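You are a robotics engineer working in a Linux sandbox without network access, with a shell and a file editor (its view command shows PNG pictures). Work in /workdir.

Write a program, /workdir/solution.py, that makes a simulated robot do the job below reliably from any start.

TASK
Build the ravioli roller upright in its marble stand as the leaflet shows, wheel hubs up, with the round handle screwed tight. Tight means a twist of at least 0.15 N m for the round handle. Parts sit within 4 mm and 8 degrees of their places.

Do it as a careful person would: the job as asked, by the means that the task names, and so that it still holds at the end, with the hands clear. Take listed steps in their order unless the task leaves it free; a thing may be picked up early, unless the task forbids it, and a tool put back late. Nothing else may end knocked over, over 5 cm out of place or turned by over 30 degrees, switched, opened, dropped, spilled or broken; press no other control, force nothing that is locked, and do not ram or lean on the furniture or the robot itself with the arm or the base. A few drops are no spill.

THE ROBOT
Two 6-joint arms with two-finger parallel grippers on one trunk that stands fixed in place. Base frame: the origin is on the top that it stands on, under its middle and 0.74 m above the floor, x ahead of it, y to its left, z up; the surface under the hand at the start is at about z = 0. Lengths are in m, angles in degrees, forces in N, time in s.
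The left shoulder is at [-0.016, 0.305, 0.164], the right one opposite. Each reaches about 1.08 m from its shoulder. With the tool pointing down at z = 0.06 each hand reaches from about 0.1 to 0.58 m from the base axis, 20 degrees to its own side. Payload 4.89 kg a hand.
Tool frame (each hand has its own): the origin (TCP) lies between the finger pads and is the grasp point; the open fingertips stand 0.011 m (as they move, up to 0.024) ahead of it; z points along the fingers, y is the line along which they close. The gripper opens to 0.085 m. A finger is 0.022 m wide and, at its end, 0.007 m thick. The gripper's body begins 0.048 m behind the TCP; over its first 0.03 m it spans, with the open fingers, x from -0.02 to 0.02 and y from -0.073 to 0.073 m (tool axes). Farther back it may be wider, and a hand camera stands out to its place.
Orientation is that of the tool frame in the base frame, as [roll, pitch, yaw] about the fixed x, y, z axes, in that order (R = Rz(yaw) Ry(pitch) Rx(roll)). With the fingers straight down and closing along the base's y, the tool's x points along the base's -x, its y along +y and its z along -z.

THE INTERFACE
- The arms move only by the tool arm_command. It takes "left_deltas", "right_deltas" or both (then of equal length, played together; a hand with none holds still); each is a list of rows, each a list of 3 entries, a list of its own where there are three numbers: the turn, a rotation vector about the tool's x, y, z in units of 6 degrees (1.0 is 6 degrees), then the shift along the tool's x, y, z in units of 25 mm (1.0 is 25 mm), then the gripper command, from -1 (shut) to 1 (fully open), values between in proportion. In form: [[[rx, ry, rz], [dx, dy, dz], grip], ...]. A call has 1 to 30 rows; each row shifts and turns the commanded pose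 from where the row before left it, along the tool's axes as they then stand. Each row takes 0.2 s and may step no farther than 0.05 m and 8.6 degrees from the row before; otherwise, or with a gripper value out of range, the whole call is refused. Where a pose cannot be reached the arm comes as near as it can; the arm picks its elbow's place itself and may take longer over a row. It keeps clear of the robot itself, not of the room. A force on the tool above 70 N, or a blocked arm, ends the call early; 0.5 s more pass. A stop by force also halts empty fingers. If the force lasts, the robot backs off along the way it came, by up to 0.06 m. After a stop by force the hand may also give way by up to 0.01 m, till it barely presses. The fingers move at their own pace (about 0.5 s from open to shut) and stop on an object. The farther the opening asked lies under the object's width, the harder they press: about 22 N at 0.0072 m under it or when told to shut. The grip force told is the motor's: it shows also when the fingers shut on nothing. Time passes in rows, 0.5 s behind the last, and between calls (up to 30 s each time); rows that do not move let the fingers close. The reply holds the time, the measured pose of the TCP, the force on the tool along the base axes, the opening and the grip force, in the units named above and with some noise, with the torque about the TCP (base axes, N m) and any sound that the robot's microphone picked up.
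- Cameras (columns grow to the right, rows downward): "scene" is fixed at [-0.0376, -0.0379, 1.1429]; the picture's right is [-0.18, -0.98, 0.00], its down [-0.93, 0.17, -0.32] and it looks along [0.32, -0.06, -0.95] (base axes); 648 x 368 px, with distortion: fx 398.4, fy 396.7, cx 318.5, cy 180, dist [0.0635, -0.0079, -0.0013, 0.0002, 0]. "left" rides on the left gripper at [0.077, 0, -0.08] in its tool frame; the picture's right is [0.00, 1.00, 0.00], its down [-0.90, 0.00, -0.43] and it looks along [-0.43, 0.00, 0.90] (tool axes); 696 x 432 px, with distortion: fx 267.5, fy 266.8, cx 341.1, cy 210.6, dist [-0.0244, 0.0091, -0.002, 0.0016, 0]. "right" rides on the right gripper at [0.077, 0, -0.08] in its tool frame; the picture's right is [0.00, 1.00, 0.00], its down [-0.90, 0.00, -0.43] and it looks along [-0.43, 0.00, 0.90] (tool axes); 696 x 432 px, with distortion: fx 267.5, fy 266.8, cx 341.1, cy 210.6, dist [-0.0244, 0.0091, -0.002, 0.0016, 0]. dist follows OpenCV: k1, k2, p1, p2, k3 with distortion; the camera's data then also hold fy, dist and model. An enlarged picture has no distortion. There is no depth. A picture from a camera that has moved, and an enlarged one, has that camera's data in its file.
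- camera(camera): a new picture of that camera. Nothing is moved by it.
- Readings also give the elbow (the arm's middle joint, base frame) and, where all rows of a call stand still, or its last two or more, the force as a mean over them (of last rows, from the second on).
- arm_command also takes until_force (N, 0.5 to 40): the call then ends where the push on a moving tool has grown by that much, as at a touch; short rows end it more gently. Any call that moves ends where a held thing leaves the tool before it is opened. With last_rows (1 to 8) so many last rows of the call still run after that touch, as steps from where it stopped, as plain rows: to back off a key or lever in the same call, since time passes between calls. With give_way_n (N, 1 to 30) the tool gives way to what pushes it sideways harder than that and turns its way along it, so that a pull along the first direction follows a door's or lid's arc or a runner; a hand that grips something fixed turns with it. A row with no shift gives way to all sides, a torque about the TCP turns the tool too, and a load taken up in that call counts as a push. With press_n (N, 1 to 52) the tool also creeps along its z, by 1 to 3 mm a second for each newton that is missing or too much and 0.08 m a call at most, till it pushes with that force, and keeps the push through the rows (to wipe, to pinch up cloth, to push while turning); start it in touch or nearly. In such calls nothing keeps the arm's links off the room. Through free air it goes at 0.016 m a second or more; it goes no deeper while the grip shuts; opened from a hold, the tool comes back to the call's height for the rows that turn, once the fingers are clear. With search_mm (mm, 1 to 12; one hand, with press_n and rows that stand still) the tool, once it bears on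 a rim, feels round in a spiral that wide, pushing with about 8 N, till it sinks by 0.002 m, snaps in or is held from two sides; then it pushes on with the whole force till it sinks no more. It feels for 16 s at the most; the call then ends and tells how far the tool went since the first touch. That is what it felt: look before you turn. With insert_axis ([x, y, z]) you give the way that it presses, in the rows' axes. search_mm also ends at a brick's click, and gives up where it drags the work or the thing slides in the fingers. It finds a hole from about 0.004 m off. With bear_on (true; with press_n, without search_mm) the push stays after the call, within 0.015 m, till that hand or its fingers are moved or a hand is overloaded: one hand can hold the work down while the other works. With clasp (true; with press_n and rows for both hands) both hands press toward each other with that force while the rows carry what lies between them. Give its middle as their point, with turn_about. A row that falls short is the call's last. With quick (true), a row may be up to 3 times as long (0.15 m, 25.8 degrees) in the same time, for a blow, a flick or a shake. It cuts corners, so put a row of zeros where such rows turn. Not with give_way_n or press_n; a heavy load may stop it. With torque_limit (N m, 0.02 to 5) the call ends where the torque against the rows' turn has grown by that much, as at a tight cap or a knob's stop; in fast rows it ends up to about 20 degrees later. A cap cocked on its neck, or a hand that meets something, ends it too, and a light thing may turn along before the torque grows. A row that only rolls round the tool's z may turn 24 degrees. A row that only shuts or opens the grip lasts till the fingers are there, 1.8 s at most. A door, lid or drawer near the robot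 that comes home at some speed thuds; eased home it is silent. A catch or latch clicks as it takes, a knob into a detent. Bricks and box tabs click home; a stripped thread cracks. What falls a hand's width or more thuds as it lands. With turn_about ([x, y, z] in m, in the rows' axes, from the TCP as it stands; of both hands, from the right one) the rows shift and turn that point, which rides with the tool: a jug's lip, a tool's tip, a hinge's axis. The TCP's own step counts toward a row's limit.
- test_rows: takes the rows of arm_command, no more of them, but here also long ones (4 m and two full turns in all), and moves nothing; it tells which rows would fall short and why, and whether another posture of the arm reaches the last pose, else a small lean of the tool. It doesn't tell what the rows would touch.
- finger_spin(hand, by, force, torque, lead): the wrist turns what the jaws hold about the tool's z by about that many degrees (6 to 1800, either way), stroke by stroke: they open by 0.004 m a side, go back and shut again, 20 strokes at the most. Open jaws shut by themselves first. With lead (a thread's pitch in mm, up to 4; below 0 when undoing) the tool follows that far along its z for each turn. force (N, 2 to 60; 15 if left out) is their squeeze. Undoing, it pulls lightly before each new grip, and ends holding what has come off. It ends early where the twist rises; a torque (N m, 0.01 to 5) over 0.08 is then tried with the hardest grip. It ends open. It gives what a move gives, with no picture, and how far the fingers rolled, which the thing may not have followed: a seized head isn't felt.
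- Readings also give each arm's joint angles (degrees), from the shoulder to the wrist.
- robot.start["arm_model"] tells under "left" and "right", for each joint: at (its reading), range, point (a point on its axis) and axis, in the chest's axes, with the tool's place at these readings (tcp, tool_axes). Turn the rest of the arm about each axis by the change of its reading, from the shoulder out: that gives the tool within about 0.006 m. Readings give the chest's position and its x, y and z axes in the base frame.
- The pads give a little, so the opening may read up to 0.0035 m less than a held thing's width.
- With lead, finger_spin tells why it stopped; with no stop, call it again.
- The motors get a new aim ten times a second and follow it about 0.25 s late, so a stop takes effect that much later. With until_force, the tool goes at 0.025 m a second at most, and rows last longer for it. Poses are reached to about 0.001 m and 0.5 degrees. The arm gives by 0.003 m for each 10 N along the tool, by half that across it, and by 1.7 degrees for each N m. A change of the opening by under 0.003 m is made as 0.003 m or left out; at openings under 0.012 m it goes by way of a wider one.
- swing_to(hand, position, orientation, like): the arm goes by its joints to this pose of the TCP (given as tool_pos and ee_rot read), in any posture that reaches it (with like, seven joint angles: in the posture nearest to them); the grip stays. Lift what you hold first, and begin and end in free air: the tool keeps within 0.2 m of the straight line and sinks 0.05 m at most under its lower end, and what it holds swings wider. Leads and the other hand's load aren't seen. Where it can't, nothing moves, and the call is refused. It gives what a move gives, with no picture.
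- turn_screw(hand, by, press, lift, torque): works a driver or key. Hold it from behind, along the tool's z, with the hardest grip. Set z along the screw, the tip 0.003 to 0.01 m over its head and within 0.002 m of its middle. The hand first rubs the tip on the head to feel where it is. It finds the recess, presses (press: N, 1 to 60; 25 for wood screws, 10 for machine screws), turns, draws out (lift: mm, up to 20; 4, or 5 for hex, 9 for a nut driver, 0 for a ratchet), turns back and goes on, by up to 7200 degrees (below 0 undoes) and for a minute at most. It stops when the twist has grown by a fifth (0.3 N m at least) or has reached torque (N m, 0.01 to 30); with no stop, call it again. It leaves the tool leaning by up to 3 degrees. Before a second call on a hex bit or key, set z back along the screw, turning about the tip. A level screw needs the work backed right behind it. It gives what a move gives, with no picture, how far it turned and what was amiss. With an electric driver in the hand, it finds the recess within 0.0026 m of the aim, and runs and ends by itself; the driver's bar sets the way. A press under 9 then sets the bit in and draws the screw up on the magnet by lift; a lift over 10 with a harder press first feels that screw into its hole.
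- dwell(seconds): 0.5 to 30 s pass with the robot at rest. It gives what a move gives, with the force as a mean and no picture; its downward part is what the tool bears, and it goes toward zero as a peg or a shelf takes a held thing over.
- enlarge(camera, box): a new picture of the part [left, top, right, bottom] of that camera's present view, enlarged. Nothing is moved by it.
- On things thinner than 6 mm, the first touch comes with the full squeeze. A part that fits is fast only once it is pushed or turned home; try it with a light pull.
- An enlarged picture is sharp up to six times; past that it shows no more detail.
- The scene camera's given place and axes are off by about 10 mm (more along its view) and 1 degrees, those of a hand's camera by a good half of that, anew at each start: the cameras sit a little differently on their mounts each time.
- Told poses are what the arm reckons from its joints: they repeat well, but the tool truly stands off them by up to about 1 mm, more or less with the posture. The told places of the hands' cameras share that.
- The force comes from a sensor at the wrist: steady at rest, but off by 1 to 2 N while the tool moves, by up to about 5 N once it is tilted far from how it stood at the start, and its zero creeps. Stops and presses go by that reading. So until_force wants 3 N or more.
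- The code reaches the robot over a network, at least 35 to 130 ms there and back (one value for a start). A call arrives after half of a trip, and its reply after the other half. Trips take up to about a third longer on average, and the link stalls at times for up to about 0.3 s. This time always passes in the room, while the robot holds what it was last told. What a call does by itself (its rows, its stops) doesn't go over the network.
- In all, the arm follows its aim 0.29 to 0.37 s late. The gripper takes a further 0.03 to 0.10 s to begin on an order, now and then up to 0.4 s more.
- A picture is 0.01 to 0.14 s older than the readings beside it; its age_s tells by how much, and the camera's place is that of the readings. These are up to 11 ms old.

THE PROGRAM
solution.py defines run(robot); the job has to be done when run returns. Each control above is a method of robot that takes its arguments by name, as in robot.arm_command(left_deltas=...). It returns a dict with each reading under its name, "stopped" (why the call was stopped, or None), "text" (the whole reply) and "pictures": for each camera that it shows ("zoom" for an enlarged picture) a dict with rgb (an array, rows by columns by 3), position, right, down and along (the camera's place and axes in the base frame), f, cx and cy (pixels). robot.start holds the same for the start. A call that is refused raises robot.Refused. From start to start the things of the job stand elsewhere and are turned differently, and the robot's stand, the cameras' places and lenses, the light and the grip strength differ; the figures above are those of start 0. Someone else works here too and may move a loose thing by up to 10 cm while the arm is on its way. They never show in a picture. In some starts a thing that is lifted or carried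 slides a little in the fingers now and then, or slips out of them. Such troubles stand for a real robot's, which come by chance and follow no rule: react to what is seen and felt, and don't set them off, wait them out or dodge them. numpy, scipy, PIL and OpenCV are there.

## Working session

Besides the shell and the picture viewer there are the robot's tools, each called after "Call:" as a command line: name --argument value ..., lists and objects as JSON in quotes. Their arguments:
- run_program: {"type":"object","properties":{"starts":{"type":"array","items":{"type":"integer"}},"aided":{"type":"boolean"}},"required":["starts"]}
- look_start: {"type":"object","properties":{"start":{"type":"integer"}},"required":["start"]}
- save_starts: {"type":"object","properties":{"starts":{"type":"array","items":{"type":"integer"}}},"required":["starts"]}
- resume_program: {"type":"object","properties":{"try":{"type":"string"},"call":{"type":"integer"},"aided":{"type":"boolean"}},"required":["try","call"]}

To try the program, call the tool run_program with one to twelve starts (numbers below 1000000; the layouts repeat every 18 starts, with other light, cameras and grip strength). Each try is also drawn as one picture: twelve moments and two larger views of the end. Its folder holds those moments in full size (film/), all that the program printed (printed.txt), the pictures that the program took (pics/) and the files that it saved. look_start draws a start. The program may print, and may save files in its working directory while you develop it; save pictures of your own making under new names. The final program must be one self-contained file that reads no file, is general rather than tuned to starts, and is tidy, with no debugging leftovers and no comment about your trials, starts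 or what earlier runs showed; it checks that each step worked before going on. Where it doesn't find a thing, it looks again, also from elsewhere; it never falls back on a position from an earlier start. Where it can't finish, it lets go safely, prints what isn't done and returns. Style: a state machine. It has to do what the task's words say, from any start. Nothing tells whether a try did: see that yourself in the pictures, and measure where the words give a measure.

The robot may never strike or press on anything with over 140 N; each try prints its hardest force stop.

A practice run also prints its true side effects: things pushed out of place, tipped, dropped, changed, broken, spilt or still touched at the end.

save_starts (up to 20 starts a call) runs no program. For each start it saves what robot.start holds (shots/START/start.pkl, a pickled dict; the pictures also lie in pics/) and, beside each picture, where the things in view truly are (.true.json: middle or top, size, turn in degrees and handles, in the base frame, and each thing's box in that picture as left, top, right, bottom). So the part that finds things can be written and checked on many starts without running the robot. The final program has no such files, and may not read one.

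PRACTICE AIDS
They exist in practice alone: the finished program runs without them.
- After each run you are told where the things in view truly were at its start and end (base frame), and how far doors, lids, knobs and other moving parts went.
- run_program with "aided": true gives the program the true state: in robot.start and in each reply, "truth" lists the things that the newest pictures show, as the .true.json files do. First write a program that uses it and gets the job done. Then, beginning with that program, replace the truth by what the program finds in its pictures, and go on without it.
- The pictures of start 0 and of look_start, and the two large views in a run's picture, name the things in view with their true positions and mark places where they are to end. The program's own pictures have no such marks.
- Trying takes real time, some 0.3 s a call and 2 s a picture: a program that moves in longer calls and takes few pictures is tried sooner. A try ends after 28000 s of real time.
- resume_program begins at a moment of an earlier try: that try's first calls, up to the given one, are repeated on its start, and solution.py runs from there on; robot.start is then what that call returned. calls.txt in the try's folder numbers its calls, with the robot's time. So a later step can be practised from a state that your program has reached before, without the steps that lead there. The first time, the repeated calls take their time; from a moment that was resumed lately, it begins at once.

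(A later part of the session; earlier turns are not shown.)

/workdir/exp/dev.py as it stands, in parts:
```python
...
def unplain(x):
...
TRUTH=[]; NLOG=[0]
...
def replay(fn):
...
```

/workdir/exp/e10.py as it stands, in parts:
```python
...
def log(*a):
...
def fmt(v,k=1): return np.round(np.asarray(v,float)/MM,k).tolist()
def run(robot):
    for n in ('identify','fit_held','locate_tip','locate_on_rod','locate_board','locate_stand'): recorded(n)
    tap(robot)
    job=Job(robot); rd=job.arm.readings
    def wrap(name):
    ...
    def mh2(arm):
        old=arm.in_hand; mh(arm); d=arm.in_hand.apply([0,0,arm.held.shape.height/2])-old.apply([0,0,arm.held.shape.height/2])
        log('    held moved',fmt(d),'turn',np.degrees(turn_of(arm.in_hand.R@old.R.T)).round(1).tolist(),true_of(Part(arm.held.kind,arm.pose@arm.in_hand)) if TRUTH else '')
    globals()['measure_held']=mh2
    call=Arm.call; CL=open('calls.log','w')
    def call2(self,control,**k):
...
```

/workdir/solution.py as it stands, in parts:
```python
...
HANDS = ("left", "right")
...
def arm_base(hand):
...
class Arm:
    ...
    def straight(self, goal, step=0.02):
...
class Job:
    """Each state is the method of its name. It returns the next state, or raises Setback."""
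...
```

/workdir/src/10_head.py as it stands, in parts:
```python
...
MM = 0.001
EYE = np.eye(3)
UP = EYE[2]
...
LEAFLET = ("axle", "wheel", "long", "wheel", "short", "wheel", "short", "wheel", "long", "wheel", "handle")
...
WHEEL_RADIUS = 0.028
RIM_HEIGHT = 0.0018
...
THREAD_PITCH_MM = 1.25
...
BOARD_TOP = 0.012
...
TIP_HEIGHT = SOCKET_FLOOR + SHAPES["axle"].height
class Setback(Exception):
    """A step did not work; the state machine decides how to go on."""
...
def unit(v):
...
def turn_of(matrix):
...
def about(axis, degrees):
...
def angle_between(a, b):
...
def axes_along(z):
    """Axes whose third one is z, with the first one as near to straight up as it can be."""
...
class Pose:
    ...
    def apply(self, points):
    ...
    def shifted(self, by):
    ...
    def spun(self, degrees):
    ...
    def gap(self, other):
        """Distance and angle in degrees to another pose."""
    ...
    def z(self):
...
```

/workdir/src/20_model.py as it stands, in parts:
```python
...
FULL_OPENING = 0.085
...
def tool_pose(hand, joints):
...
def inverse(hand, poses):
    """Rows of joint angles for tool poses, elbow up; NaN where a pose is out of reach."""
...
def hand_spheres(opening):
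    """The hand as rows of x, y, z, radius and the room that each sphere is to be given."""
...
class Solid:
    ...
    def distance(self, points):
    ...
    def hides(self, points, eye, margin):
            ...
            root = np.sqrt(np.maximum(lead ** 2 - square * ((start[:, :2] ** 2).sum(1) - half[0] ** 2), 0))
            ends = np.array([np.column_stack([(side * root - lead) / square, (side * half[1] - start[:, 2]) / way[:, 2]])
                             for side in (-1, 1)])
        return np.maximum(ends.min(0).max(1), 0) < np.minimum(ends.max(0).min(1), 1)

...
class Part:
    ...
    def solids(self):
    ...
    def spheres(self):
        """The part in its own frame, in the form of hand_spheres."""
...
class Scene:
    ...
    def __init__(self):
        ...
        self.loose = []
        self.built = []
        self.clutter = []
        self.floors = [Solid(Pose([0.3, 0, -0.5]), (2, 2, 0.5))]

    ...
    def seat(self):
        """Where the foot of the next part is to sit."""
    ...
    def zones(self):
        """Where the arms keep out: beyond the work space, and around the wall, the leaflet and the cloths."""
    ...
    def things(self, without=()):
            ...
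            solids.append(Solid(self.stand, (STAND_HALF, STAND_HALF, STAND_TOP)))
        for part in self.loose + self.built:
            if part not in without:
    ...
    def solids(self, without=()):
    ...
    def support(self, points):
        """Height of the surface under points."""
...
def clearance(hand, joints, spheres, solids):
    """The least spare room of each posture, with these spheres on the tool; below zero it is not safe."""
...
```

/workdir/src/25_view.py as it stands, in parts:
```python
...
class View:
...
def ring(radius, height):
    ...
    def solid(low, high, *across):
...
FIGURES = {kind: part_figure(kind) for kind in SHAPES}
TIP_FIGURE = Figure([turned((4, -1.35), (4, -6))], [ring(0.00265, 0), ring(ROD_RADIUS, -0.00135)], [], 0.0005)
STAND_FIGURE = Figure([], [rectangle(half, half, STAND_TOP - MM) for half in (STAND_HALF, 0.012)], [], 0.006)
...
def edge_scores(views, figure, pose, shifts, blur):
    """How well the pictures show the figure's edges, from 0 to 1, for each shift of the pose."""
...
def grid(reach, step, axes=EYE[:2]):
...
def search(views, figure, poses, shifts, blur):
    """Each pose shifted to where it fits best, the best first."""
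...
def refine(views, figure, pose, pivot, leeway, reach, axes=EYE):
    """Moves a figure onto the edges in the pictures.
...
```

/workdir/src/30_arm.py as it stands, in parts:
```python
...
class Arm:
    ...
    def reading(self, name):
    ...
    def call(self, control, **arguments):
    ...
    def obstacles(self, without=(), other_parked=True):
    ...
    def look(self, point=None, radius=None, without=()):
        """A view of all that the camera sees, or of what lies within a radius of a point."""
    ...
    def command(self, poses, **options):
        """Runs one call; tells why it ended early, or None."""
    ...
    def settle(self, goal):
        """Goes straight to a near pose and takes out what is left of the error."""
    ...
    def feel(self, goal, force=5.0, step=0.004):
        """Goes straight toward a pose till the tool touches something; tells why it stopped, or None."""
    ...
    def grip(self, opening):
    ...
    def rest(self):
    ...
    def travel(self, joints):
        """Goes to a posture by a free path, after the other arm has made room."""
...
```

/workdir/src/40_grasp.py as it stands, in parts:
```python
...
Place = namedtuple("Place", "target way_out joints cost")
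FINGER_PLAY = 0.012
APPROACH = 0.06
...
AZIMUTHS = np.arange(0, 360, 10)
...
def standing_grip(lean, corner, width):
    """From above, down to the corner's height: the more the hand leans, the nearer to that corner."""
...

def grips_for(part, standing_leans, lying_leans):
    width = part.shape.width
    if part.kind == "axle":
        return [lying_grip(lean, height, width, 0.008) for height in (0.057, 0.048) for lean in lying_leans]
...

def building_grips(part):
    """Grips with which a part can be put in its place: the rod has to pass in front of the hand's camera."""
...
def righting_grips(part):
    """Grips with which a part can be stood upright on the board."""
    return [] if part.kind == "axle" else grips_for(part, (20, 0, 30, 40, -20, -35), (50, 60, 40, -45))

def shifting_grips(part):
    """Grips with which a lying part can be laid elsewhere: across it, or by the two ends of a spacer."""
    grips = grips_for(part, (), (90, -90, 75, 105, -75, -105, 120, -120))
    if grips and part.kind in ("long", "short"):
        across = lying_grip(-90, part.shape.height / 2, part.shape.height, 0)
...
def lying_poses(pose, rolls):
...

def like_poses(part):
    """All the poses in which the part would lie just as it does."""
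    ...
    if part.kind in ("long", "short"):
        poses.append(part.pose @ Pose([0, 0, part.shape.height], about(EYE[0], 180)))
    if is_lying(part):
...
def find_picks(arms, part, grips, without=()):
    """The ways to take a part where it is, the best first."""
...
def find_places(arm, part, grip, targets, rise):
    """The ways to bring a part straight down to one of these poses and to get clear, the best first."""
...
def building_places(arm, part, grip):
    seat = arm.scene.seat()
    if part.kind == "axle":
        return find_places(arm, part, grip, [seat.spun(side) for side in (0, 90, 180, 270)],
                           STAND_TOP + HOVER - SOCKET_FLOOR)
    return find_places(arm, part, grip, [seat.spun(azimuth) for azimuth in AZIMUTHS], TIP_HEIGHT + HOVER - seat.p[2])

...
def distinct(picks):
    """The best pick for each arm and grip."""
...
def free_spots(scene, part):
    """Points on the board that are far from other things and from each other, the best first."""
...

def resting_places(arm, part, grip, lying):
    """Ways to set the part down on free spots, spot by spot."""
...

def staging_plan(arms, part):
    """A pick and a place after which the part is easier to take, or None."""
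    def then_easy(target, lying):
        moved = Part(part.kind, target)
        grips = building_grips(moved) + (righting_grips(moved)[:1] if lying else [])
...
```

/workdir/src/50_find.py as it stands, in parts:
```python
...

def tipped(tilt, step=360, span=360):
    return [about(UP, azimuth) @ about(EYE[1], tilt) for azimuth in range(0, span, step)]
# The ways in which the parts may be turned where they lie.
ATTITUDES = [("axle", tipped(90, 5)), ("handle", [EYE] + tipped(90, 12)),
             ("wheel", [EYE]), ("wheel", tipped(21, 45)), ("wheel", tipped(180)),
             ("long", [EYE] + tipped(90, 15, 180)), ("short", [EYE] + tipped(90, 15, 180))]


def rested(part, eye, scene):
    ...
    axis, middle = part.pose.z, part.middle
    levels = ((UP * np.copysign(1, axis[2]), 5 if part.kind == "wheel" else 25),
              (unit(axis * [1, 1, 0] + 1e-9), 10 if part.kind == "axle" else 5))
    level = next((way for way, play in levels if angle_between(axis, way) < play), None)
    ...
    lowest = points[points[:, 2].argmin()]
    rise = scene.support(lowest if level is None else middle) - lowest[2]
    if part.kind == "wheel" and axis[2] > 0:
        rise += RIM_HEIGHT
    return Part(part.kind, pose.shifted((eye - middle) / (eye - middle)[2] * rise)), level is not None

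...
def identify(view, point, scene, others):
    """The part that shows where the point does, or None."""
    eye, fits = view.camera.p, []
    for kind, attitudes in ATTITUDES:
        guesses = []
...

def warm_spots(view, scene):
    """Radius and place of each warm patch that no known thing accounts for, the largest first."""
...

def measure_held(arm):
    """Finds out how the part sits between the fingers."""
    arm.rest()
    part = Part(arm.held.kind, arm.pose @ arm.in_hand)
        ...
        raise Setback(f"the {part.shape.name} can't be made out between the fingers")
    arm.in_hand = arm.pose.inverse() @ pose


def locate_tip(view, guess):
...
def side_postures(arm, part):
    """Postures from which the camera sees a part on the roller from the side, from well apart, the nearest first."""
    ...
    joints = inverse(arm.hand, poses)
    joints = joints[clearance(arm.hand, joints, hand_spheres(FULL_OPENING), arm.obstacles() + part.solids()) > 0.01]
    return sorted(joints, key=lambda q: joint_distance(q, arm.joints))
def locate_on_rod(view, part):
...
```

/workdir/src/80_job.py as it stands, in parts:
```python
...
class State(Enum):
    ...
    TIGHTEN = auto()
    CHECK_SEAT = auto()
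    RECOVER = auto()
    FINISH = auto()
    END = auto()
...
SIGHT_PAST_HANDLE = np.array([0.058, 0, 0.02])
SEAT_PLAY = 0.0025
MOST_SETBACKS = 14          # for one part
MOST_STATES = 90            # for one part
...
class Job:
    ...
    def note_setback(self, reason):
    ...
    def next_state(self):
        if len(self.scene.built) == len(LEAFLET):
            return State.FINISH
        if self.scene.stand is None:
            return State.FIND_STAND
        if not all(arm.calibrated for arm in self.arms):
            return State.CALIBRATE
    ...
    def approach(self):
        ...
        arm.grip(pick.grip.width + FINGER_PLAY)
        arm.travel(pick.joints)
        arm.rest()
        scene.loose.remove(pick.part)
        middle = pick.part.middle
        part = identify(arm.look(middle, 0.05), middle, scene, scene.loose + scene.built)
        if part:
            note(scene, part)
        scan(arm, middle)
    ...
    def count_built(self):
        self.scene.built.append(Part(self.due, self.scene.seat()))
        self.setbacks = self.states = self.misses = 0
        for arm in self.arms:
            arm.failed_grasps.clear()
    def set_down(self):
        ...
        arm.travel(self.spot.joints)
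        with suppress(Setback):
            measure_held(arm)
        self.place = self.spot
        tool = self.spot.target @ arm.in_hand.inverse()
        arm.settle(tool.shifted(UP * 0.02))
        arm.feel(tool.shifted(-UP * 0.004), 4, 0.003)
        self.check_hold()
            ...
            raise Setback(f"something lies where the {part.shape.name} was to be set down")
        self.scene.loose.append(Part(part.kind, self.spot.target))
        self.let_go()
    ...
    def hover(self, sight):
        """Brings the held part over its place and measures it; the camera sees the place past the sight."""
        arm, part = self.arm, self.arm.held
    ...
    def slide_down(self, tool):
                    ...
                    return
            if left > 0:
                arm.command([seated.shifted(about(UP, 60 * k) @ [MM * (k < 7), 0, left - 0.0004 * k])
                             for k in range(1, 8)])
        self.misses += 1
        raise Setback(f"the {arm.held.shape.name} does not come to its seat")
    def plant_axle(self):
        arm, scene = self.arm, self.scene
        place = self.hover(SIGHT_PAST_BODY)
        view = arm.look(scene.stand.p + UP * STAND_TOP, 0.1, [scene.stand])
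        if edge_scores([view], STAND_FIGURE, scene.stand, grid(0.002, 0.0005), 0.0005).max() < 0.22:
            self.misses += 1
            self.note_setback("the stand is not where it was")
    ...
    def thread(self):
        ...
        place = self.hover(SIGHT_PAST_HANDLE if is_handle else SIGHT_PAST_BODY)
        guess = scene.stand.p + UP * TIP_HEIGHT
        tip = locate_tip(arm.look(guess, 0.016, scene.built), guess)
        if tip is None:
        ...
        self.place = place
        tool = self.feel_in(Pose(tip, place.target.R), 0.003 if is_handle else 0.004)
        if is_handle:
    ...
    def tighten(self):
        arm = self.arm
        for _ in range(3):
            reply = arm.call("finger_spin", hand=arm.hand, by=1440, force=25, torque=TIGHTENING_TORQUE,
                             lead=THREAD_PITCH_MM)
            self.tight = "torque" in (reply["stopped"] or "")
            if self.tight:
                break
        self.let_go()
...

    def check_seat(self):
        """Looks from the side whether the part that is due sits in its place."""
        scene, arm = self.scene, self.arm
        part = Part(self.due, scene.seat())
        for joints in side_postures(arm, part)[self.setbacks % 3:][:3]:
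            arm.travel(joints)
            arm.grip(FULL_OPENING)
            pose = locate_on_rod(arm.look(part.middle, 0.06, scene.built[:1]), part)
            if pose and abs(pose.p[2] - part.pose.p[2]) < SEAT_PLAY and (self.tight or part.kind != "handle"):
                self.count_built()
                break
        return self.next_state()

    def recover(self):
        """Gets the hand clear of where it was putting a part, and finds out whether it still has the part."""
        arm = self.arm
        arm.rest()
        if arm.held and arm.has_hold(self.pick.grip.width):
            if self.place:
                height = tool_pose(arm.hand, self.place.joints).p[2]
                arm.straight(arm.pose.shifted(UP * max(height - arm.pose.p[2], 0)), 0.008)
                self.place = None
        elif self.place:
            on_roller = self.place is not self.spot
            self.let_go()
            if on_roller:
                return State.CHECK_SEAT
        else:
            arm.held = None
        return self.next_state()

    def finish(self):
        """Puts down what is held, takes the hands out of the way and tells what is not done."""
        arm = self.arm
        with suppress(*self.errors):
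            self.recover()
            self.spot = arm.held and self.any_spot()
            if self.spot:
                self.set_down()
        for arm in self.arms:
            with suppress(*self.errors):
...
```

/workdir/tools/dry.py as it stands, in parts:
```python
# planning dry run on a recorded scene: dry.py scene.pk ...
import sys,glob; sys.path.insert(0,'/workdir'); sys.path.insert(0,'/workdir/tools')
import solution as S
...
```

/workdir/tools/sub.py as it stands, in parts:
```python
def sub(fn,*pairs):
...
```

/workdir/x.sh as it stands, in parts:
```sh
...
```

```bash
cd /workdir && cat > /tmp/ed.py <<'E'
import sys; sys.path.insert(0,'/workdir/tools')
from sub import *
sub('src/50_find.py',
('''ATTITUDES = [("axle", tipped(90, 5)), ("handle", [EYE] + tipped(90, 12)),
             ("wheel", [EYE]), ("wheel", tipped(21, 45)), ("wheel", tipped(180)),
             ("long", [EYE] + tipped(90, 15, 180)), ("short", [EYE] + tipped(90, 15, 180))]
''','''ATTITUDES = {"axle": tipped(90, 5), "handle": [EYE] + tipped(90, 12), "wheel": [EYE] + tipped(21, 45),
             "long": [EYE] + tipped(90, 15, 180), "short": [EYE] + tipped(90, 15, 180)}
'''),
('def tipped(tilt, step=360, span=360)','def tipped(tilt, step, span=360)'),
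('''    levels = ((UP * np.copysign(1, axis[2]), 5 if part.kind == "wheel" else 25),
''','''    levels = ((UP, 5 if part.kind == "wheel" else 25),
'''),
('''    rise = scene.support(lowest if level is None else middle) - lowest[2]
    if part.kind == "wheel" and axis[2] > 0:
        rise += RIM_HEIGHT
''','''    rise = scene.support(lowest if level is None else middle) - lowest[2] + (part.kind == "wheel") * RIM_HEIGHT
'''),
('in ATTITUDES:','in ATTITUDES.items():'),
('''def warm_spots(''','''def second_postures(arm, joints):
    """Postures near this one from which the camera sees the same place at another slant."""
    tool = tool_pose(arm.hand, joints)
    back = unit((tool.apply([0, 0, -0.1]) - (tool @ arm.mount).p) * [1, 1, 0]) * np.sign(tool.R[2, 0] + 0.1)
    poses = [tool.shifted(about(UP, aside) @ back * 0.08 + UP * rise)
             for rise in (0.02, 0.07) for aside in (0, 45, -45, 90, -90, 180)]
    joints = inverse(arm.hand, poses)
    return joints[clearance(arm.hand, joints, hand_spheres(FULL_OPENING), arm.obstacles()) > 0.005]


def fit_wheel(views, part):
    """A wheel as two views show it: its rim tells where it lies, and its bore which side is up."""
    leeway, eye = (5, 5, 8, 8, 8, 0.01), views[0].camera.p
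    way = unit(eye - part.middle)
    poses = [part.pose, Pose(part.pose.p)]
    pose = search(views, RIM_FIGURE, poses, np.outer(np.arange(-0.008, 0.02, 0.001), way), 0.0006)[0]
    pose = refine(views, RIM_FIGURE, pose, pose.p, leeway, 0.003)
    sides = [refine(views, FIGURES["wheel"], side, side.p, (0.5, 0.5, 1, 2, 2, 0.01), 0.001)
             for side in (pose, pose @ Pose([0, 0, 2 * RIM_HEIGHT], about(EYE[0], 180)))]
    scores = [edge_scores(views, BORE_FIGURE, side, grid(0.0006, 0.0003), 0.0004).max() for side in sides]
    return Part("wheel", sides[1]) if scores[1] > scores[0] + 0.1 else part


def warm_spots('''))
sub('src/25_view.py',
('''TIP_FIGURE =''','''RIM_FIGURE = FIGURES["wheel"]._replace(creases=FIGURES["wheel"].creases[:1])
BORE_FIGURE = FIGURES["wheel"]._replace(creases=FIGURES["wheel"].creases[-2:], spacing=0.0005)
TIP_FIGURE ='''))
sub('src/20_model.py',
('''        self.built = []
''','''        self.built = []
        self.unchecked = []         # a part that was let go on the roller and is not yet known to sit right
'''),
('for part in self.loose + self.built:','for part in self.loose + self.built + self.unchecked:'),
('''            ends = np.array([np.column_stack([(side * root - lead) / square, (side * half[1] - start[:, 2]) / way[:, 2]])
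                             for side in (-1, 1)])''','''            ends = np.array([np.column_stack([(end * root - lead) / square, (end * half[1] - start[:, 2]) / way[:, 2]])
                             for end in (-1, 1)])'''))
sub('src/40_grasp.py',
('''def grips_for(part, standing_leans, lying_leans):
    width = part.shape.width
''','''def is_upturned(part):
    return part.kind == "wheel" and part.pose.z[2] < -0.6


def grips_for(part, standing_leans, lying_leans):
    width = part.shape.width
    if is_upturned(part):
        return []
'''),
('''    """Grips with which a part can be stood upright on the board."""
''','''    """Grips with which a part can be stood upright on the board; a wheel is turned over by its rim."""
    if is_upturned(part):
        grips = [standing_grip(lean, 0.003, 2 * WHEEL_RADIUS) for lean in (-45, 58, -40, 53)]
        return [grip._replace(in_hand=grip.in_hand @ other_end(part)) for grip in grips]
'''),
('''def like_poses(part):''','''def other_end(part):
    return Pose([0, 0, part.shape.height], about(EYE[0], 180))


def like_poses(part):'''),
('part.pose @ Pose([0, 0, part.shape.height], about(EYE[0], 180))','part.pose @ other_end(part)'),
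('''    if grips and part.kind in ("long", "short"):''','''    if is_upturned(part):
        return []
    if grips and part.kind in ("long", "short"):'''),
('''    seat = arm.scene.seat()
    if part.kind == "axle":''','''    seat = arm.scene.seat()
    off_centre = np.linalg.norm(grip.in_hand.inverse().p[:2]) > 0.0025 or angle_between(grip.in_hand.z, -UP) > 3
    if part.kind == "handle" and off_centre:
        return []
    if part.kind == "axle":'''))
between('src/40_grasp.py','def resting_places','def staging_plan','''def lying_targets(scene, part, grip, spot):
    middle = spot + UP * part.shape.width / 2
    ways = [about(UP, azimuth) @ EYE[0] for azimuth in AZIMUTHS[::3]]
    feet = [Pose(middle - way * part.shape.height / 2, axes_along(way)) for way in ways]
    targets = [lying_poses(foot, (0,))[int(grip.lean < 0)] for foot in feet]
    others = scene.things([part]) + scene.clutter + scene.zones()
    load = part.spheres()[:, :3]
    return [target for target in targets if (scene.support(target.apply(load)) == BOARD_TOP).all()
            and min(solid.distance(target.apply(load)).min() for solid in others) > 0.025]


def tilted_targets(grip, spot, tilt):
    """Poses of a wheel that stands on its rim so that it tips onto the spot, hub up."""
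    side = -np.sign(grip.lean)
    hinge = Pose([side * WHEEL_RADIUS, 0, 0])
    raised = hinge @ Pose(R=about(EYE[1], side * tilt)) @ hinge.inverse() @ Pose().spun(180)
    return [Pose(spot).spun(azimuth) @ raised for azimuth in AZIMUTHS[::2]]


def at_rest(part, target):
    """The part as it lies after it has been let go at the target."""
    if not is_upturned(part):
        return Part(part.kind, target)
    uphill = unit(target.z * [-1, -1, 0])
    return Part(part.kind, Pose([*(target.p + uphill * WHEEL_RADIUS * (1 - target.z[2]))[:2], BOARD_TOP]))


def resting_places(arm, part, grip, lying):
    """Ways to set the part down on free spots, spot by spot."""
    spots = free_spots(arm.scene, part)
    if is_upturned(part):
        choices = [tilted_targets(grip, spot, tilt) for tilt in (62, 66, 70, 74) for spot in spots]
    elif lying:
        choices = [lying_targets(arm.scene, part, grip, spot) for spot in spots]
    else:
        choices = [[Pose(spot).spun(azimuth) for azimuth in AZIMUTHS[::2]] for spot in spots]
    for targets in filter(None, choices):
        yield from find_places(arm, part, grip, targets, 0.045)[:None if lying else 1]


''')
sub('src/40_grasp.py',('moved = Part(part.kind, target)','moved = at_rest(part, target)'),
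('''    if is_upturned(part):
        return []
    if grips and part.kind in ("long", "short"):''','''    if grips and part.kind in ("long", "short"):'''))
sub('src/50_find.py',
('''    """Finds out how the part sits between the fingers."""''','''    """Finds out how the part sits between the fingers; tells whether that is about as it was thought to."""'''),
('''    arm.in_hand = arm.pose.inverse() @ pose
''','''    arm.in_hand = arm.pose.inverse() @ pose
    return np.less(pose.gap(part.pose), (0.0025, 2)).all()
'''))
sub('src/80_job.py',
('''    CHECK_SEAT = auto()
''','''    CHECK_SEAT = auto()
    UNSCREW = auto()
'''),
('''        if len(self.scene.built) == len(LEAFLET):
            return State.FINISH
''','''        if len(self.scene.built) == len(LEAFLET):
            return State.FINISH
        if self.scene.unchecked:
            return State.CHECK_SEAT
'''),
('''        arm.travel(pick.joints)
        arm.rest()
        scene.loose.remove(pick.part)
        middle = pick.part.middle
        part = identify(arm.look(middle, 0.05), middle, scene, scene.loose + scene.built)
        if part:
''','''        middle, views = pick.part.middle, []
        for joints in [*second_postures(arm, pick.joints)[:pick.part.kind == "wheel"], pick.joints]:
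            arm.travel(joints)
            arm.rest()
            views.insert(0, arm.look(middle, 0.05, [pick.part]))
        scene.loose.remove(pick.part)
        part = identify(views[0], middle, scene, scene.loose + scene.built)
        if part and part.kind == "wheel":
            part = fit_wheel(views, part)
        if part:
'''),
('''        with suppress(Setback):
            measure_held(arm)
        self.place = self.spot
''','''        with suppress(Setback):
            if not measure_held(arm):
                self.spot = self.any_spot() or self.spot
                return State.SET_DOWN
        self.place = self.spot
'''),
('self.scene.loose.append(Part(part.kind, self.spot.target))','self.scene.loose.append(at_rest(part, self.spot.target))'),
('''        """Brings the held part over its place and measures it; the camera sees the place past the sight."""''',
'''        """Brings the held part to where the camera sees its place past the sight; None if it has moved in the hand."""'''),
('''        measure_held(arm)
        return place
''','''        return place if measure_held(arm) else None
'''),
('''        place = self.hover(SIGHT_PAST_BODY)
''','''        place = self.hover(SIGHT_PAST_BODY)
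        if place is None:
            return State.PLANT_AXLE
'''),
('''        guess = scene.stand.p + UP * TIP_HEIGHT
''','''        if place is None:
            return State.THREAD
        guess = scene.stand.p + UP * TIP_HEIGHT
'''),
('0.003 if is_handle else 0.004','0.002 if is_handle else 0.004'),
('''            if left > 0:
                arm.command([seated.shifted(about(UP, 60 * k) @ [MM * (k < 7), 0, left - 0.0004 * k])
                             for k in range(1, 8)])
''','''            if left < 0:
                break
            arm.command([seated.shifted(about(UP, 60 * k) @ [MM * (k < 7), 0, left - 0.0004 * k]) for k in range(1, 8)])
'''),
('''        self.scene.built.append(Part(self.due, self.scene.seat()))
''','''        self.scene.built.append(Part(self.due, self.scene.seat()))
        self.scene.unchecked = []
'''),
('''SEAT_PLAY = 0.0025
''','''SEAT_PLAY = 0.0025          # as felt
SEEN_PLAY = 0.004           # as seen from the side
'''))
between('src/80_job.py','    def check_seat','    def recover','''    def check_seat(self):
        """Looks from the side whether the part that is due sits in its place."""
        scene, arm = self.scene, self.arm
        part, found = Part(self.due, scene.seat()), None
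        scene.unchecked = [part]
        for joints in side_postures(arm, part)[self.setbacks % 3:][:3]:
            arm.travel(joints)
            arm.grip(FULL_OPENING)
            pose = locate_on_rod(arm.look(part.middle, 0.06, [part, *scene.built[:1]]), part)
            if pose and abs(pose.p[2] - part.pose.p[2]) < SEEN_PLAY and (self.tight or part.kind != "handle"):
                self.count_built()
                return self.next_state()
            found = pose or found
        if found and part.kind == "handle":
            self.note_setback("the round handle is on the rod, but not tight in its place")
            part.pose = found
            return State.UNSCREW
        scene.unchecked = []
        return self.next_state()

    def unscrew(self):
        """Takes the handle off the rod, so that it can be set on anew."""
        part = self.scene.unchecked[0]
        picks = find_picks(self.arms, part, building_grips(part))
        if not picks:
            raise Setback("the round handle can't be taken off the rod")
        self.pick, self.spot, self.tight = picks[0], None, False
        arm = self.arm = self.pick.arm
        arm.grip(self.pick.grip.width + FINGER_PLAY)
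        arm.travel(self.pick.joints)
        self.place = Place(part.pose, UP * APPROACH, self.pick.joints, 0)
        arm.settle(self.pick.tool.shifted(UP * 0.035))
        arm.feel(self.pick.tool)
        for _ in range(4):
            arm.call("finger_spin", hand=arm.hand, by=-720, force=40, lead=-THREAD_PITCH_MM)
            arm.grip(0)
            if not arm.feel(arm.pose.shifted(UP * 0.012), 3, 0.002):
                arm.held, arm.in_hand = part, self.pick.grip.in_hand
                self.scene.unchecked = []
                return State.RECOVER
        raise Setback("the round handle does not come off the rod")

''')
sub('src/50_find.py',('hand_spheres(FULL_OPENING), arm.obstacles() + part.solids()) > 0.01]','hand_spheres(FULL_OPENING), arm.obstacles()) > 0.01]'))
E
python /tmp/ed.py; sed -i "s/for n in ('identify','fit_held'/for n in ('identify','fit_wheel','fit_held'/" exp/e10.py; ./x.sh e10; python -c "import solution"
```

```text
(no output)
```

```bash
cd /workdir && cat > /tmp/f.py <<'E'
import sys,glob; sys.path.insert(0,'/workdir'); sys.path.insert(0,'/workdir/tools')
from dry import *
for xy,z in (((.016,.198),0),((.3,.1),.012),((.25,-.25),.012),((.55,.0),0),((.12,0),0),((.4,.5),0)):
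    job=load('exp/scene11.pk'); sc=job.scene
    sc.loose=[p for p in sc.loose if np.linalg.norm(p.middle[:2]-xy)>.06]
    z=sc.support(np.array([*xy,0]))
    w=Part('wheel',Pose([*xy,z+.013],about(EYE[0],180))); sc.loose.append(w)
    t=time.time(); plan=staging_plan(job.arms,w)
    if not plan: print(xy,'none',time.time()-t); continue
    p,pl=plan; tool=pl.target@p.grip.in_hand.inverse()
    rim=pl.target.apply(ring(WHEEL_RADIUS,0))
    print(xy,z,p.arm.hand,p.grip.lean,'pick lean %.0f place lean %.0f tilt %.0f lowest %.1f'%(angle_between(p.tool.z,-UP),angle_between(tool.z,-UP),angle_between(pl.target.z,UP),rim[:,2].min()/MM),fmt(pl.target.p),fmt(at_rest(w,pl.target).pose.p),'rim in tool',fmt(p.grip.in_hand.apply([0,0,RIM_HEIGHT])),'%.1fs'%(time.time()-t), len(second_postures(p.arm,p.joints)))
E
python /tmp/f.py; tail -5 runs/018_start5/calls.txt; grep -n finger_spin runs/018_start5/calls.txt | tail -3
```

```text
(0.016, 0.198) 0.0 left 58 pick lean 58 place lean 52 tilt 70 lowest 12.0 [322.6, 243.1, 38.3] [325.8, 261.2, 12.0] rim in tool [-3.6, 0.0, 16.1] 0.5s 6
(0.3, 0.1) 0.012 left -40 pick lean 40 place lean 66 tilt 74 lowest 12.0 [321.7, 141.2, 38.9] [325.2, 161.2, 12.0] rim in tool [4.2, 0.0, 14.7] 0.6s 10
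(0.25, -0.25) 0.012 right 58 pick lean 58 place lean 56 tilt 66 lowest 12.0 [160.9, 176.6, 37.6] [145.3, 182.3, 12.0] rim in tool [-3.6, 0.0, 16.1] 0.6s 10
(0.55, 0.0) none 0.20298457145690918
(0.12, 0) none 0.1808006763458252
(0.4, 0.5) none 0.14307880401611328
569 922.5 s arm_command
570 923.4 s arm_command
571 923.5 s enlarge
572 924.5 s arm_command
573 928.5 s arm_command
494:494 762.2 s finger_spin
495:495 810.7 s finger_spin
```

```bash
cd /workdir && cat > /tmp/ed.py <<'E'
import sys; sys.path.insert(0,'/workdir/tools')
from sub import *
sub('src/40_grasp.py',
('''        grips = [standing_grip(lean, 0.003, 2 * WHEEL_RADIUS) for lean in (-45, 58, -40, 53)]
        return [grip._replace(in_hand=grip.in_hand @ other_end(part)) for grip in grips]
''','''        return rim_grips(part, (60, -45))
'''),
('''def building_grips(part):''','''def rim_grips(part, leans):
    """Across the rim of a wheel that lies hub down."""
    grips = [standing_grip(lean, 0.004, 2 * WHEEL_RADIUS) for lean in leans]
    return [grip._replace(in_hand=grip.in_hand @ other_end(part)) for grip in grips]


def building_grips(part):'''),
('''    grips = grips_for(part, (), (90, -90''','''    if is_upturned(part):
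        return rim_grips(part, (0, 20, -20, 35))
    grips = grips_for(part, (), (90, -90'''),
('''    if not is_upturned(part):
        return Part(part.kind, target)
''','''    if not is_upturned(part) or target.z[2] < 0:
        return Part(part.kind, target)
'''))
between('src/40_grasp.py','def resting_places',None,'''def resting_places(arm, part, grip):
    """Ways to set the part down on free spots, spot by spot: upright if the grip allows it."""
    spots, kept = free_spots(arm.scene, part), 1
    if is_upturned(part) and abs(grip.lean) > 40:
        choices = [tilted_targets(grip, spot, tilt) for tilt in (62, 66, 71) for spot in spots]
    elif part.kind == "axle" or abs(grip.lean) > 62:
        choices, kept = [lying_targets(arm.scene, part, grip, spot) for spot in spots], None
    else:
        way_up = other_end(part) if is_upturned(part) else Pose()
        choices = [[Pose(spot).spun(azimuth) @ way_up for azimuth in AZIMUTHS[::2]] for spot in spots]
    for targets in filter(None, choices):
        yield from find_places(arm, part, grip, targets, 0.045)[:kept]


def staging_plan(arms, part):
    """A pick and a place after which the part is easier to take, or None."""
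    def then_easy(target):
        moved = at_rest(part, target)
        grips = building_grips(moved) + righting_grips(moved) * (moved.pose.z[2] < 0.6)
        return any(pick.cost < 3 + 3 * is_upturned(moved) for pick in find_picks(arms, moved, grips[:2], [part]))

    for grips in (righting_grips(part), shifting_grips(part)):
        for pick in distinct(find_picks(arms, part, grips))[:5]:
            for place in resting_places(pick.arm, part, pick.grip):
                if then_easy(place.target):
                    return pick, place
    return None
''')
sub('src/80_job.py',('''        arm = self.arm
        lying = arm.held.kind == "axle" or abs(self.pick.grip.lean) > 62
        return next(resting_places(arm, arm.held, self.held_grip(), lying), None)
''','''        return next(resting_places(self.arm, self.arm.held, self.held_grip()), None)
'''))
E
python /tmp/ed.py; ./x.sh e10; sed -i 's/(.4,.5),0))/(.4,.5),0),((.3,.4),0),((.16,.0),0),((.0,-.2),0),((.45,.1),0))/' /tmp/f.py; python /tmp/f.py | cut -c1-150; python - <<'E'
import sys; sys.path.insert(0,'/workdir'); sys.path.insert(0,'/workdir/tools')
from dry import *
job=load('exp/scene11.pk'); print(job.scene.board.p, turn_of(job.scene.board.R), job.scene.stand.p)
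E
```

```text
[ 2.44512130e-01  4.16669854e-02 -1.59742193e-08] [-1.58819947e-07 -1.28299325e-08 -5.85764797e-03] [ 1.95130050e-01  4.99490233e-02 -4.84769524e-07]Traceback (most recent call last):
  File "/tmp/f.py", line 8, in <module>
    t=time.time(); plan=staging_plan(job.arms,w)
                        ~~~~~~~~~~~~^^^^^^^^^^^^
  File "/workdir/solution.py", line 1122, in staging_plan
    if then_easy(place.target):
       ~~~~~~~~~^^^^^^^^^^^^^^
  File "/workdir/solution.py", line 1116, in then_easy
    grips = building_grips(moved) + righting_grips(moved) * (moved.pose.z[2] < 0.6)
                                    ~~~~~~~~~~~~~~~~~~~~~~^~~~~~~~~~~~~~~~~~~~~~~~~
TypeError: can't multiply sequence by non-int of type 'numpy.bool'
```

```bash
cd /workdir && python - <<'E'
import sys; sys.path.insert(0,'/workdir/tools')
from sub import *
sub('src/40_grasp.py',('righting_grips(moved) * (moved.pose.z[2] < 0.6)','(righting_grips(moved) if moved.pose.z[2] < 0.6 else [])'))
E
./x.sh e10; python /tmp/f.py | cut -c1-150
```

```text
(0.016, 0.198) 0.0 left 60 pick lean 60 place lean 54 tilt 66 lowest 12.0 [322.9, 244.8, 37.6] [325.8, 261.2, 12.0] rim in tool [-4.4, 0.0, 16.8] 0.3s
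(0.3, 0.1) 0.012 left -45 pick lean 45 place lean 64 tilt 71 lowest 12.0 [321.9, 142.6, 38.5] [325.2, 161.2, 12.0] rim in tool [5.2, 0.0, 15.4] 0.4s 1
(0.25, -0.25) 0.012 right 60 pick lean 60 place lean 54 tilt 66 lowest 12.0 [250.3, -207.8, 37.6] [263.0, -218.4, 12.0] rim in tool [-4.4, 0.0, 16.8] 
(0.55, 0.0) none 0.3003206253051758
(0.12, 0) 0.012 right 20 pick lean 20 place lean 20 tilt 180 lowest 25.0 [263.0, -218.4, 25.0] [263.0, -218.4, 25.0] rim in tool [-2.6, 0.0, 15.2] 0.5
(0.4, 0.5) 0.0 left 0 pick lean 0 place lean 0 tilt 180 lowest 25.0 [263.0, -218.4, 25.0] [263.0, -218.4, 25.0] rim in tool [0.0, 0.0, 12.5] 0.5s 10
(0.3, 0.4) 0.0 left 60 pick lean 60 place lean 54 tilt 66 lowest 12.0 [322.9, 244.8, 37.6] [325.8, 261.2, 12.0] rim in tool [-4.4, 0.0, 16.8] 0.3s 11
(0.16, 0.0) 0.052000000000000005 left 60 pick lean 60 place lean 54 tilt 66 lowest 12.0 [322.9, 244.8, 37.6] [325.8, 261.2, 12.0] rim in tool [-4.4, 0
(0.0, -0.2) 0.0 right 60 pick lean 60 place lean 54 tilt 66 lowest 12.0 [250.3, -207.8, 37.6] [263.0, -218.4, 12.0] rim in tool [-4.4, 0.0, 16.8] 0.4s
(0.45, 0.1) none 0.2858009338378906
```

```bash
cd /workdir && python - <<'E'
import sys; sys.path.insert(0,'/workdir/tools')
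from sub import *
sub('exp/e10.py',('''def run(robot):
''','''HOOK=[lambda robot: Job(robot)]
def revive(robot,folder,built=None):
    import glob
    for h in HANDS:
        if h not in robot.start['pictures']: robot.start['pictures'][h]=robot.camera(camera=h)['pictures'][h]
    job=Job(robot); folder='/workdir/runs/'+folder
    for f in sorted(glob.glob(folder+'/rec/*scene.pk')):
        sc=unplain(pickle.load(open(f,'rb')))
        if built is None or len(sc.built)<=built: job.scene.__dict__.update(sc.__dict__)
    for f in sorted(glob.glob(folder+'/rec/*identify.pkl')):
        v=replay(f)[0][0]; m=v.tool.inverse()@v.camera
        arm=min(job.arms,key=lambda a:abs(a.lens['f']*a.lens['rgb'].shape[1]*0+0)+min(np.linalg.norm(s.pose.p-arm_base(a.hand)) +k for k,s in enumerate(v.screens) if k==10))
        arm.mount,arm.white,arm.calibrated=m,v.white,True
    return job
def run(robot):
'''),('job=Job(robot); rd=','job=HOOK[0](robot); rd='))
E
cat > exp/e11.py <<'E'
def hook(robot):
    job=revive(robot,'018_start5'); job.scene.loose=[]
    job.arm=arm=min(job.arms,key=lambda a:np.linalg.norm(a.pose.p[:2]-job.scene.stand.p[:2]))
    def first():
        arm.asked_opening=.04
        arm.straight(arm.pose.shifted(UP*.06)); return State.CHECK_SEAT
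    job.raise_hands=first
    f=robot.finger_spin
    def g(**k):
        r=f(**k); log('      ',r['text'][:700].replace('\n',' | ') if k['by']<0 else ''); return r
    robot.finger_spin=g
    return job
HOOK[0]=hook
E
cat > x.sh <<'E'
#!/bin/bash
cd /workdir; cat src/[1-8]*.py exp/dev.py $(for e in "$@"; do echo exp/$e.py; done) > solution.py
E
./x.sh e10 e11; grep -n "built=10" runs/018_start5/log.txt | tail -22 | cut -c1-50 | paste - - -
```

```text
145:== thread t=607 rec=49 built=10	150:== recover t=618 rec=51 built=10	151:== thread t=620 rec=51 built=10
156:== recover t=629 rec=53 built=10	157:== thread t=631 rec=53 built=10	162:== recover t=640 rec=55 built=10
163:== thread t=642 rec=55 built=10	168:== recover t=651 rec=57 built=10	169:== thread t=654 rec=57 built=10
174:== recover t=663 rec=59 built=10	175:== thread t=666 rec=59 built=10	180:== recover t=675 rec=61 built=10
181:== thread t=677 rec=61 built=10	186:== recover t=686 rec=63 built=10	187:== thread t=689 rec=63 built=10
191:== tighten t=697 rec=65 built=10	194:== check_seat t=813 rec=65 built=10	196:== recover t=817 rec=65 built=10
197:== survey t=818 rec=65 built=10	199:== recover t=822 rec=65 built=10	200:== survey t=823 rec=65 built=10
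203:== check_seat t=911 rec=88 built=10		
```

Call:
resume_program --try "018_start5" --call 495 --aided true

```text
start 5: the program ran to its end; ended at 1254 s after 299 calls; force stops 0; side effects: rr handle is still touched; picture: runs/021_start5/film.png
truly, at the start (base frame, m): marble stand middle [0.295, 0.1, 0.032], turned -90.0 degrees; axle middle [0.45, -0.02, 0.023], turned 83.0 degrees; long spacer middle [0.192, 0.151, 0.015], turned -41.0 degrees; fluted wheel middle [0.188, 0.355, 0.014], turned -44.0 degrees; short spacer middle [0.215, -0.078, 0.02], turned 25.0 degrees; fluted wheel middle [0.306, 0.216, 0.019], turned -79.0 degrees; short spacer middle [0.373, -0.106, 0.02], turned -48.0 degrees; fluted wheel middle [0.287, 0.354, 0.019], turned -91.0 degrees; long spacer middle [0.348, -0.057, 0.027], turned -77.0 degrees; fluted wheel middle [0.427, 0.227, 0.019], turned -158.0 degrees; round handle middle [0.239, -0.125, 0.025], turned 85.0 degrees; ravioli roller leaflet middle [0.618, 0.361, 0.133], turned -90.0 degrees; green t-shirt middle [0.633, -0.041, 0.032], its own corners (two of the hem, then the upper outer ends) [[0.554, -0.045, 0.001], [0.626, -0.037, 0.001], [0.682, -0.139, 0.001], [0.578, 0.036, 0.001]], the middle of its top edge [0.717, -0.063, 0.005], 21% lying open; ravioli roller board middle [0.355, 0.1, 0.012], turned -90.0 degrees
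truly, at the end (base frame, m): marble stand middle [0.295, 0.1, 0.032], turned -90.0 degrees; axle middle [0.295, 0.1, 0.144], turned -178.0 degrees; fluted wheel middle [0.295, 0.099, 0.246], turned 81.0 degrees; long spacer middle [0.295, 0.099, 0.225], turned 20.0 degrees; fluted wheel middle [0.295, 0.099, 0.203], turned 15.0 degrees; short spacer middle [0.295, 0.1, 0.189], turned 37.0 degrees; fluted wheel middle [0.295, 0.099, 0.145], turned -78.0 degrees; short spacer middle [0.295, 0.1, 0.16], turned -67.0 degrees; fluted wheel middle [0.295, 0.1, 0.103], turned -69.0 degrees; long spacer middle [0.295, 0.1, 0.124], turned -58.0 degrees; fluted wheel middle [0.295, 0.099, 0.174], turned -126.0 degrees; round handle middle [-0.045, 0.245, 0.402], turned -12.0 degrees
Setback: the round handle is on the rod, but not tight in its place
Not done: still to be fitted are round handle.
```

```bash
cd /workdir && head -40 runs/021_start5/log.txt | cut -c1-330; tail -8 runs/021_start5/log.txt | cut -c1-200
```

```text
== raise_hands t=811 rec=0 built=10
== check_seat t=813 rec=0 built=10
    locate_on_rod [-1.0, -0.1, 0.7]
    locate_on_rod [-1.1, -0.0, 0.8]
    locate_on_rod [0.3, -0.3, 0.6]
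== unscrew t=836 rec=3 built=10
    feel z 318.0 left [0.3, -0.2, 0.8] F [-0.0, 0.0, -0.0] open 37.6 
       time_s: 926.8 | left_tool_pos: [0.2951, 0.1001, 0.3201] | left_ee_rot: [-179.7, 0.0, 149.2] | left_wrist_force: [-0.8, -0.1, -0.8] | left_mean force: [-0.69, 0.0, -0.8] | left_wrist_torque: [-0.02, -0.11, -0.03] | left_opening: 0.0384 | left_finger_force: 0.0 | left_joint angles: [33.8, -16.2, 0.0, 107.7, 91.5, 89.7, 3.0]
    spin -720.0 None z 320.1
    feel z 320.3 left [0.0, 0.1, -12.0] F [0.0, 0.0, -1.0] open 26.0 stopped in row 3 (left hand): 
       time_s: 993.7 | left_tool_pos: [0.2953, 0.1007, 0.3228] | left_ee_rot: [-179.2, -0.5, 148.8] | left_wrist_force: [0.0, 0.9, -1.1] | left_mean force: [-0.14, 0.99, -1.1] | left_wrist_torque: [-0.17, -0.01, 0.0] | left_opening: 0.0384 | left_finger_force: 0.1 | left_joint angles: [33.3, -16.1, 0.0, 107.1, 90.6, 89.2, 2.1] |
    spin -720.0 None z 322.8
    feel z 322.9 left [0.0, 0.1, -12.0] F [-0.0, 1.0, -1.0] open 26.0 stopped in row 3 (left hand): 
       time_s: 1045.3 | left_tool_pos: [0.2962, 0.1002, 0.3295] | left_ee_rot: [179.1, 0.2, -50.3] | left_wrist_force: [-0.4, 0.5, -1.6] | left_wrist_torque: [-0.1, -0.08, 0.0] | left_opening: 0.0256 | left_finger_force: 42.4 | left_joint angles: [33.3, -16.0, 0.0, 106.0, 89.6, 89.2, 163.1] | left_elbow: [-0.042, 0.4791, 0.5731]
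    spin -511.0 it has come off its thread and is still held z 329.5
    feel z 341.3 left [-0.1, 0.2, -0.2] F [-1.0, 0.0, -2.0] open 25.6 
== recover t=1048 rec=3 built=10
== thread t=1051 rec=3 built=10
    held moved [-0.2, 0.2, 1.0] turn [-0.3, 0.1, 0.0] handle err [0.1, 0.2, -0.6] tilt 0/0
== thread t=1057 rec=4 built=10
    held moved [0.2, 0.0, -0.2] turn [-0.1, -0.1, 0.0] handle err [0.2, 0.2, -0.3] tilt 0/0
== thread t=1059 rec=5 built=10
    held moved [-0.1, -0.0, 0.1] turn [0.0, 0.1, 0.0] handle err [0.0, 0.1, -0.2] tilt 0/1
== thread t=1062 rec=6 built=10
    held moved [0.0, 0.0, -0.0] turn [0.0, -0.0, 0.0] handle err [-0.1, 0.2, -0.3] tilt 0/0
== thread t=1064 rec=7 built=10
    held moved [0.0, 0.0, -0.0] turn [0.0, -0.0, 0.0] handle err [0.2, -0.2, 0.2] tilt 0/0
== thread t=1066 rec=8 built=10
    held moved [0.0, -0.0, -0.0] turn [0.0, -0.0, 0.0] handle err [-0.2, -0.2, 0.0] tilt 0/0
== thread t=1068 rec=9 built=10
    held moved [-0.0, 0.0, 0.1] turn [0.0, 0.1, 0.0] handle err [0.1, 0.3, -0.1] tilt 0/1
== thread t=1070 rec=10 built=10
    held moved [-0.1, -0.0, 0.1] turn [0.0, 0.0, 0.0] handle err [0.4, -0.5, -0.7] tilt 0/0
== thread t=1072 rec=11 built=10
    held moved [-0.0, 0.0, 0.0] turn [-0.0, 0.1, 0.0] handle err [-0.2, -0.1, -0.3] tilt 0/0
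== thread t=1075 rec=12 built=10
    held moved [0.0, -0.0, -0.1] turn [0.0, -0.0, 0.0] handle err [-0.0, -0.3, -0.2] tilt 0/1
== thread t=1077 rec=13 built=10
    held moved [0.2, -0.0, -0.2] turn [-0.0, -0.2, 0.0] handle err [-0.1, 0.2, -0.8] tilt 0/1
== thread t=1079 rec=14 built=10
    held moved [-0.0, -0.0, 0.1] turn [-0.0, 0.0, 0.0] handle err [-0.1, 0.1, -0.3] tilt 0/0
== thread t=1241 rec=88 built=10
    held moved [0.1, -0.0, -0.1] turn [0.0, -0.0, -0.0] handle err [0.8, -0.1, -0.4] tilt 0/0
== finish t=1243 rec=89 built=10
== recover t=1243 rec=89 built=10
== set_down t=1244 rec=89 built=10
    held moved [0.1, 0.0, -0.1] turn [-0.0, -0.1, -0.0] handle err [0.3, 0.3, -0.2] tilt 0/0
end t=1254
```

```bash
cd /workdir && python - <<'E'
import sys; sys.path.insert(0,'/workdir/tools')
from sub import *
sub('exp/e10.py',('old=arm.in_hand; mh(arm);','old=arm.in_hand; r=mh(arm);'),("if TRUTH else '')\n    globals()['measure_held']","if TRUTH else '')\n        return r\n    globals()['measure_held']"))
sub('src/80_job.py',('''        for _ in range(4):
            arm.call("finger_spin", hand=arm.hand, by=-720, force=40, lead=-THREAD_PITCH_MM)
            arm.grip(0)
            if not arm.feel(arm.pose.shifted(UP * 0.012), 3, 0.002):
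                arm.held, arm.in_hand = part, self.pick.grip.in_hand
''','''        for _ in range(4):
            reply = arm.call("finger_spin", hand=arm.hand, by=-1440, force=40, lead=-THREAD_PITCH_MM)
            if "come off" in (reply["stopped"] or ""):
                arm.held, arm.in_hand, arm.asked_opening = part, self.pick.grip.in_hand, 0
'''),
('''            self.spot = arm.held and self.any_spot()
            if self.spot:
                self.set_down()
''','''        for _ in range(3):
            with suppress(*self.errors):
                self.spot = arm.held and self.any_spot()
                if self.spot:
                    self.set_down()
'''))
E
cat > exp/e11.py <<'E'
def hook(robot):
    job=revive(robot,'018_start5'); job.scene.loose=[]
    job.arm=arm=min(job.arms,key=lambda a:np.linalg.norm(a.pose.p[:2]-job.scene.stand.p[:2]))
    def first():
        arm.grip(0); arm.rest(); out=[arm.reading('wrist_torque')[2]]
        for k in range(22):
            arm.command([arm.pose.spun(-1.5)]); out.append(arm.reading('wrist_torque')[2])
        print('loosening',np.round(out,3).tolist(),arm.reading('finger_force'))
        arm.grip(.04)
        arm.straight(arm.pose.shifted(UP*.06)); return State.CHECK_SEAT
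    job.raise_hands=first
    return job
HOOK[0]=hook
E
./x.sh e10 e11
```

```text
(no output)
```

Call:
resume_program --try "018_start5" --call 495 --aided true

```text
start 5: the program ran to its end; ended at 1246 s after 136 calls; force stops 0; side effects: none; picture: runs/022_start5/film.png
truly, at the start (base frame, m): marble stand middle [0.295, 0.1, 0.032], turned -90.0 degrees; axle middle [0.45, -0.02, 0.023], turned 83.0 degrees; long spacer middle [0.192, 0.151, 0.015], turned -41.0 degrees; fluted wheel middle [0.188, 0.355, 0.014], turned -44.0 degrees; short spacer middle [0.215, -0.078, 0.02], turned 25.0 degrees; fluted wheel middle [0.306, 0.216, 0.019], turned -79.0 degrees; short spacer middle [0.373, -0.106, 0.02], turned -48.0 degrees; fluted wheel middle [0.287, 0.354, 0.019], turned -91.0 degrees; long spacer middle [0.348, -0.057, 0.027], turned -77.0 degrees; fluted wheel middle [0.427, 0.227, 0.019], turned -158.0 degrees; round handle middle [0.239, -0.125, 0.025], turned 85.0 degrees; ravioli roller leaflet middle [0.618, 0.361, 0.133], turned -90.0 degrees; green t-shirt middle [0.633, -0.041, 0.032], its own corners (two of the hem, then the upper outer ends) [[0.554, -0.045, 0.001], [0.626, -0.037, 0.001], [0.682, -0.139, 0.001], [0.578, 0.036, 0.001]], the middle of its top edge [0.717, -0.063, 0.005], 21% lying open; ravioli roller board middle [0.355, 0.1, 0.012], turned -90.0 degrees
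truly, at the end (base frame, m): marble stand middle [0.295, 0.1, 0.032], turned -90.0 degrees; axle middle [0.295, 0.1, 0.144], turned 180.0 degrees; fluted wheel middle [0.296, 0.1, 0.246], turned 79.0 degrees; long spacer middle [0.296, 0.1, 0.225], turned 18.0 degrees; fluted wheel middle [0.296, 0.1, 0.203], turned 13.0 degrees; short spacer middle [0.296, 0.1, 0.189], turned 35.0 degrees; fluted wheel middle [0.295, 0.1, 0.145], turned -80.0 degrees; short spacer middle [0.296, 0.1, 0.16], turned -69.0 degrees; fluted wheel middle [0.295, 0.1, 0.102], turned -72.0 degrees; long spacer middle [0.295, 0.1, 0.124], turned -60.0 degrees; fluted wheel middle [0.296, 0.1, 0.174], turned -129.0 degrees; round handle middle [0.295, 0.1, 0.29], turned -15.0 degrees
loosening [0.01, -0.11, -0.2, -0.27, -0.26, -0.25, -0.26, -0.23, -0.21, -0.18, -0.19, -0.16, -0.14, -0.12, -0.11, -0.08, -0.07, -0.06, -0.04, 0.01, 0.0, 0.0, -0.01] 42.4
Setback: the round handle is on the rod, but not tight in its place
Setback: the round handle does not come off the rod
The roller is built and tight.
```

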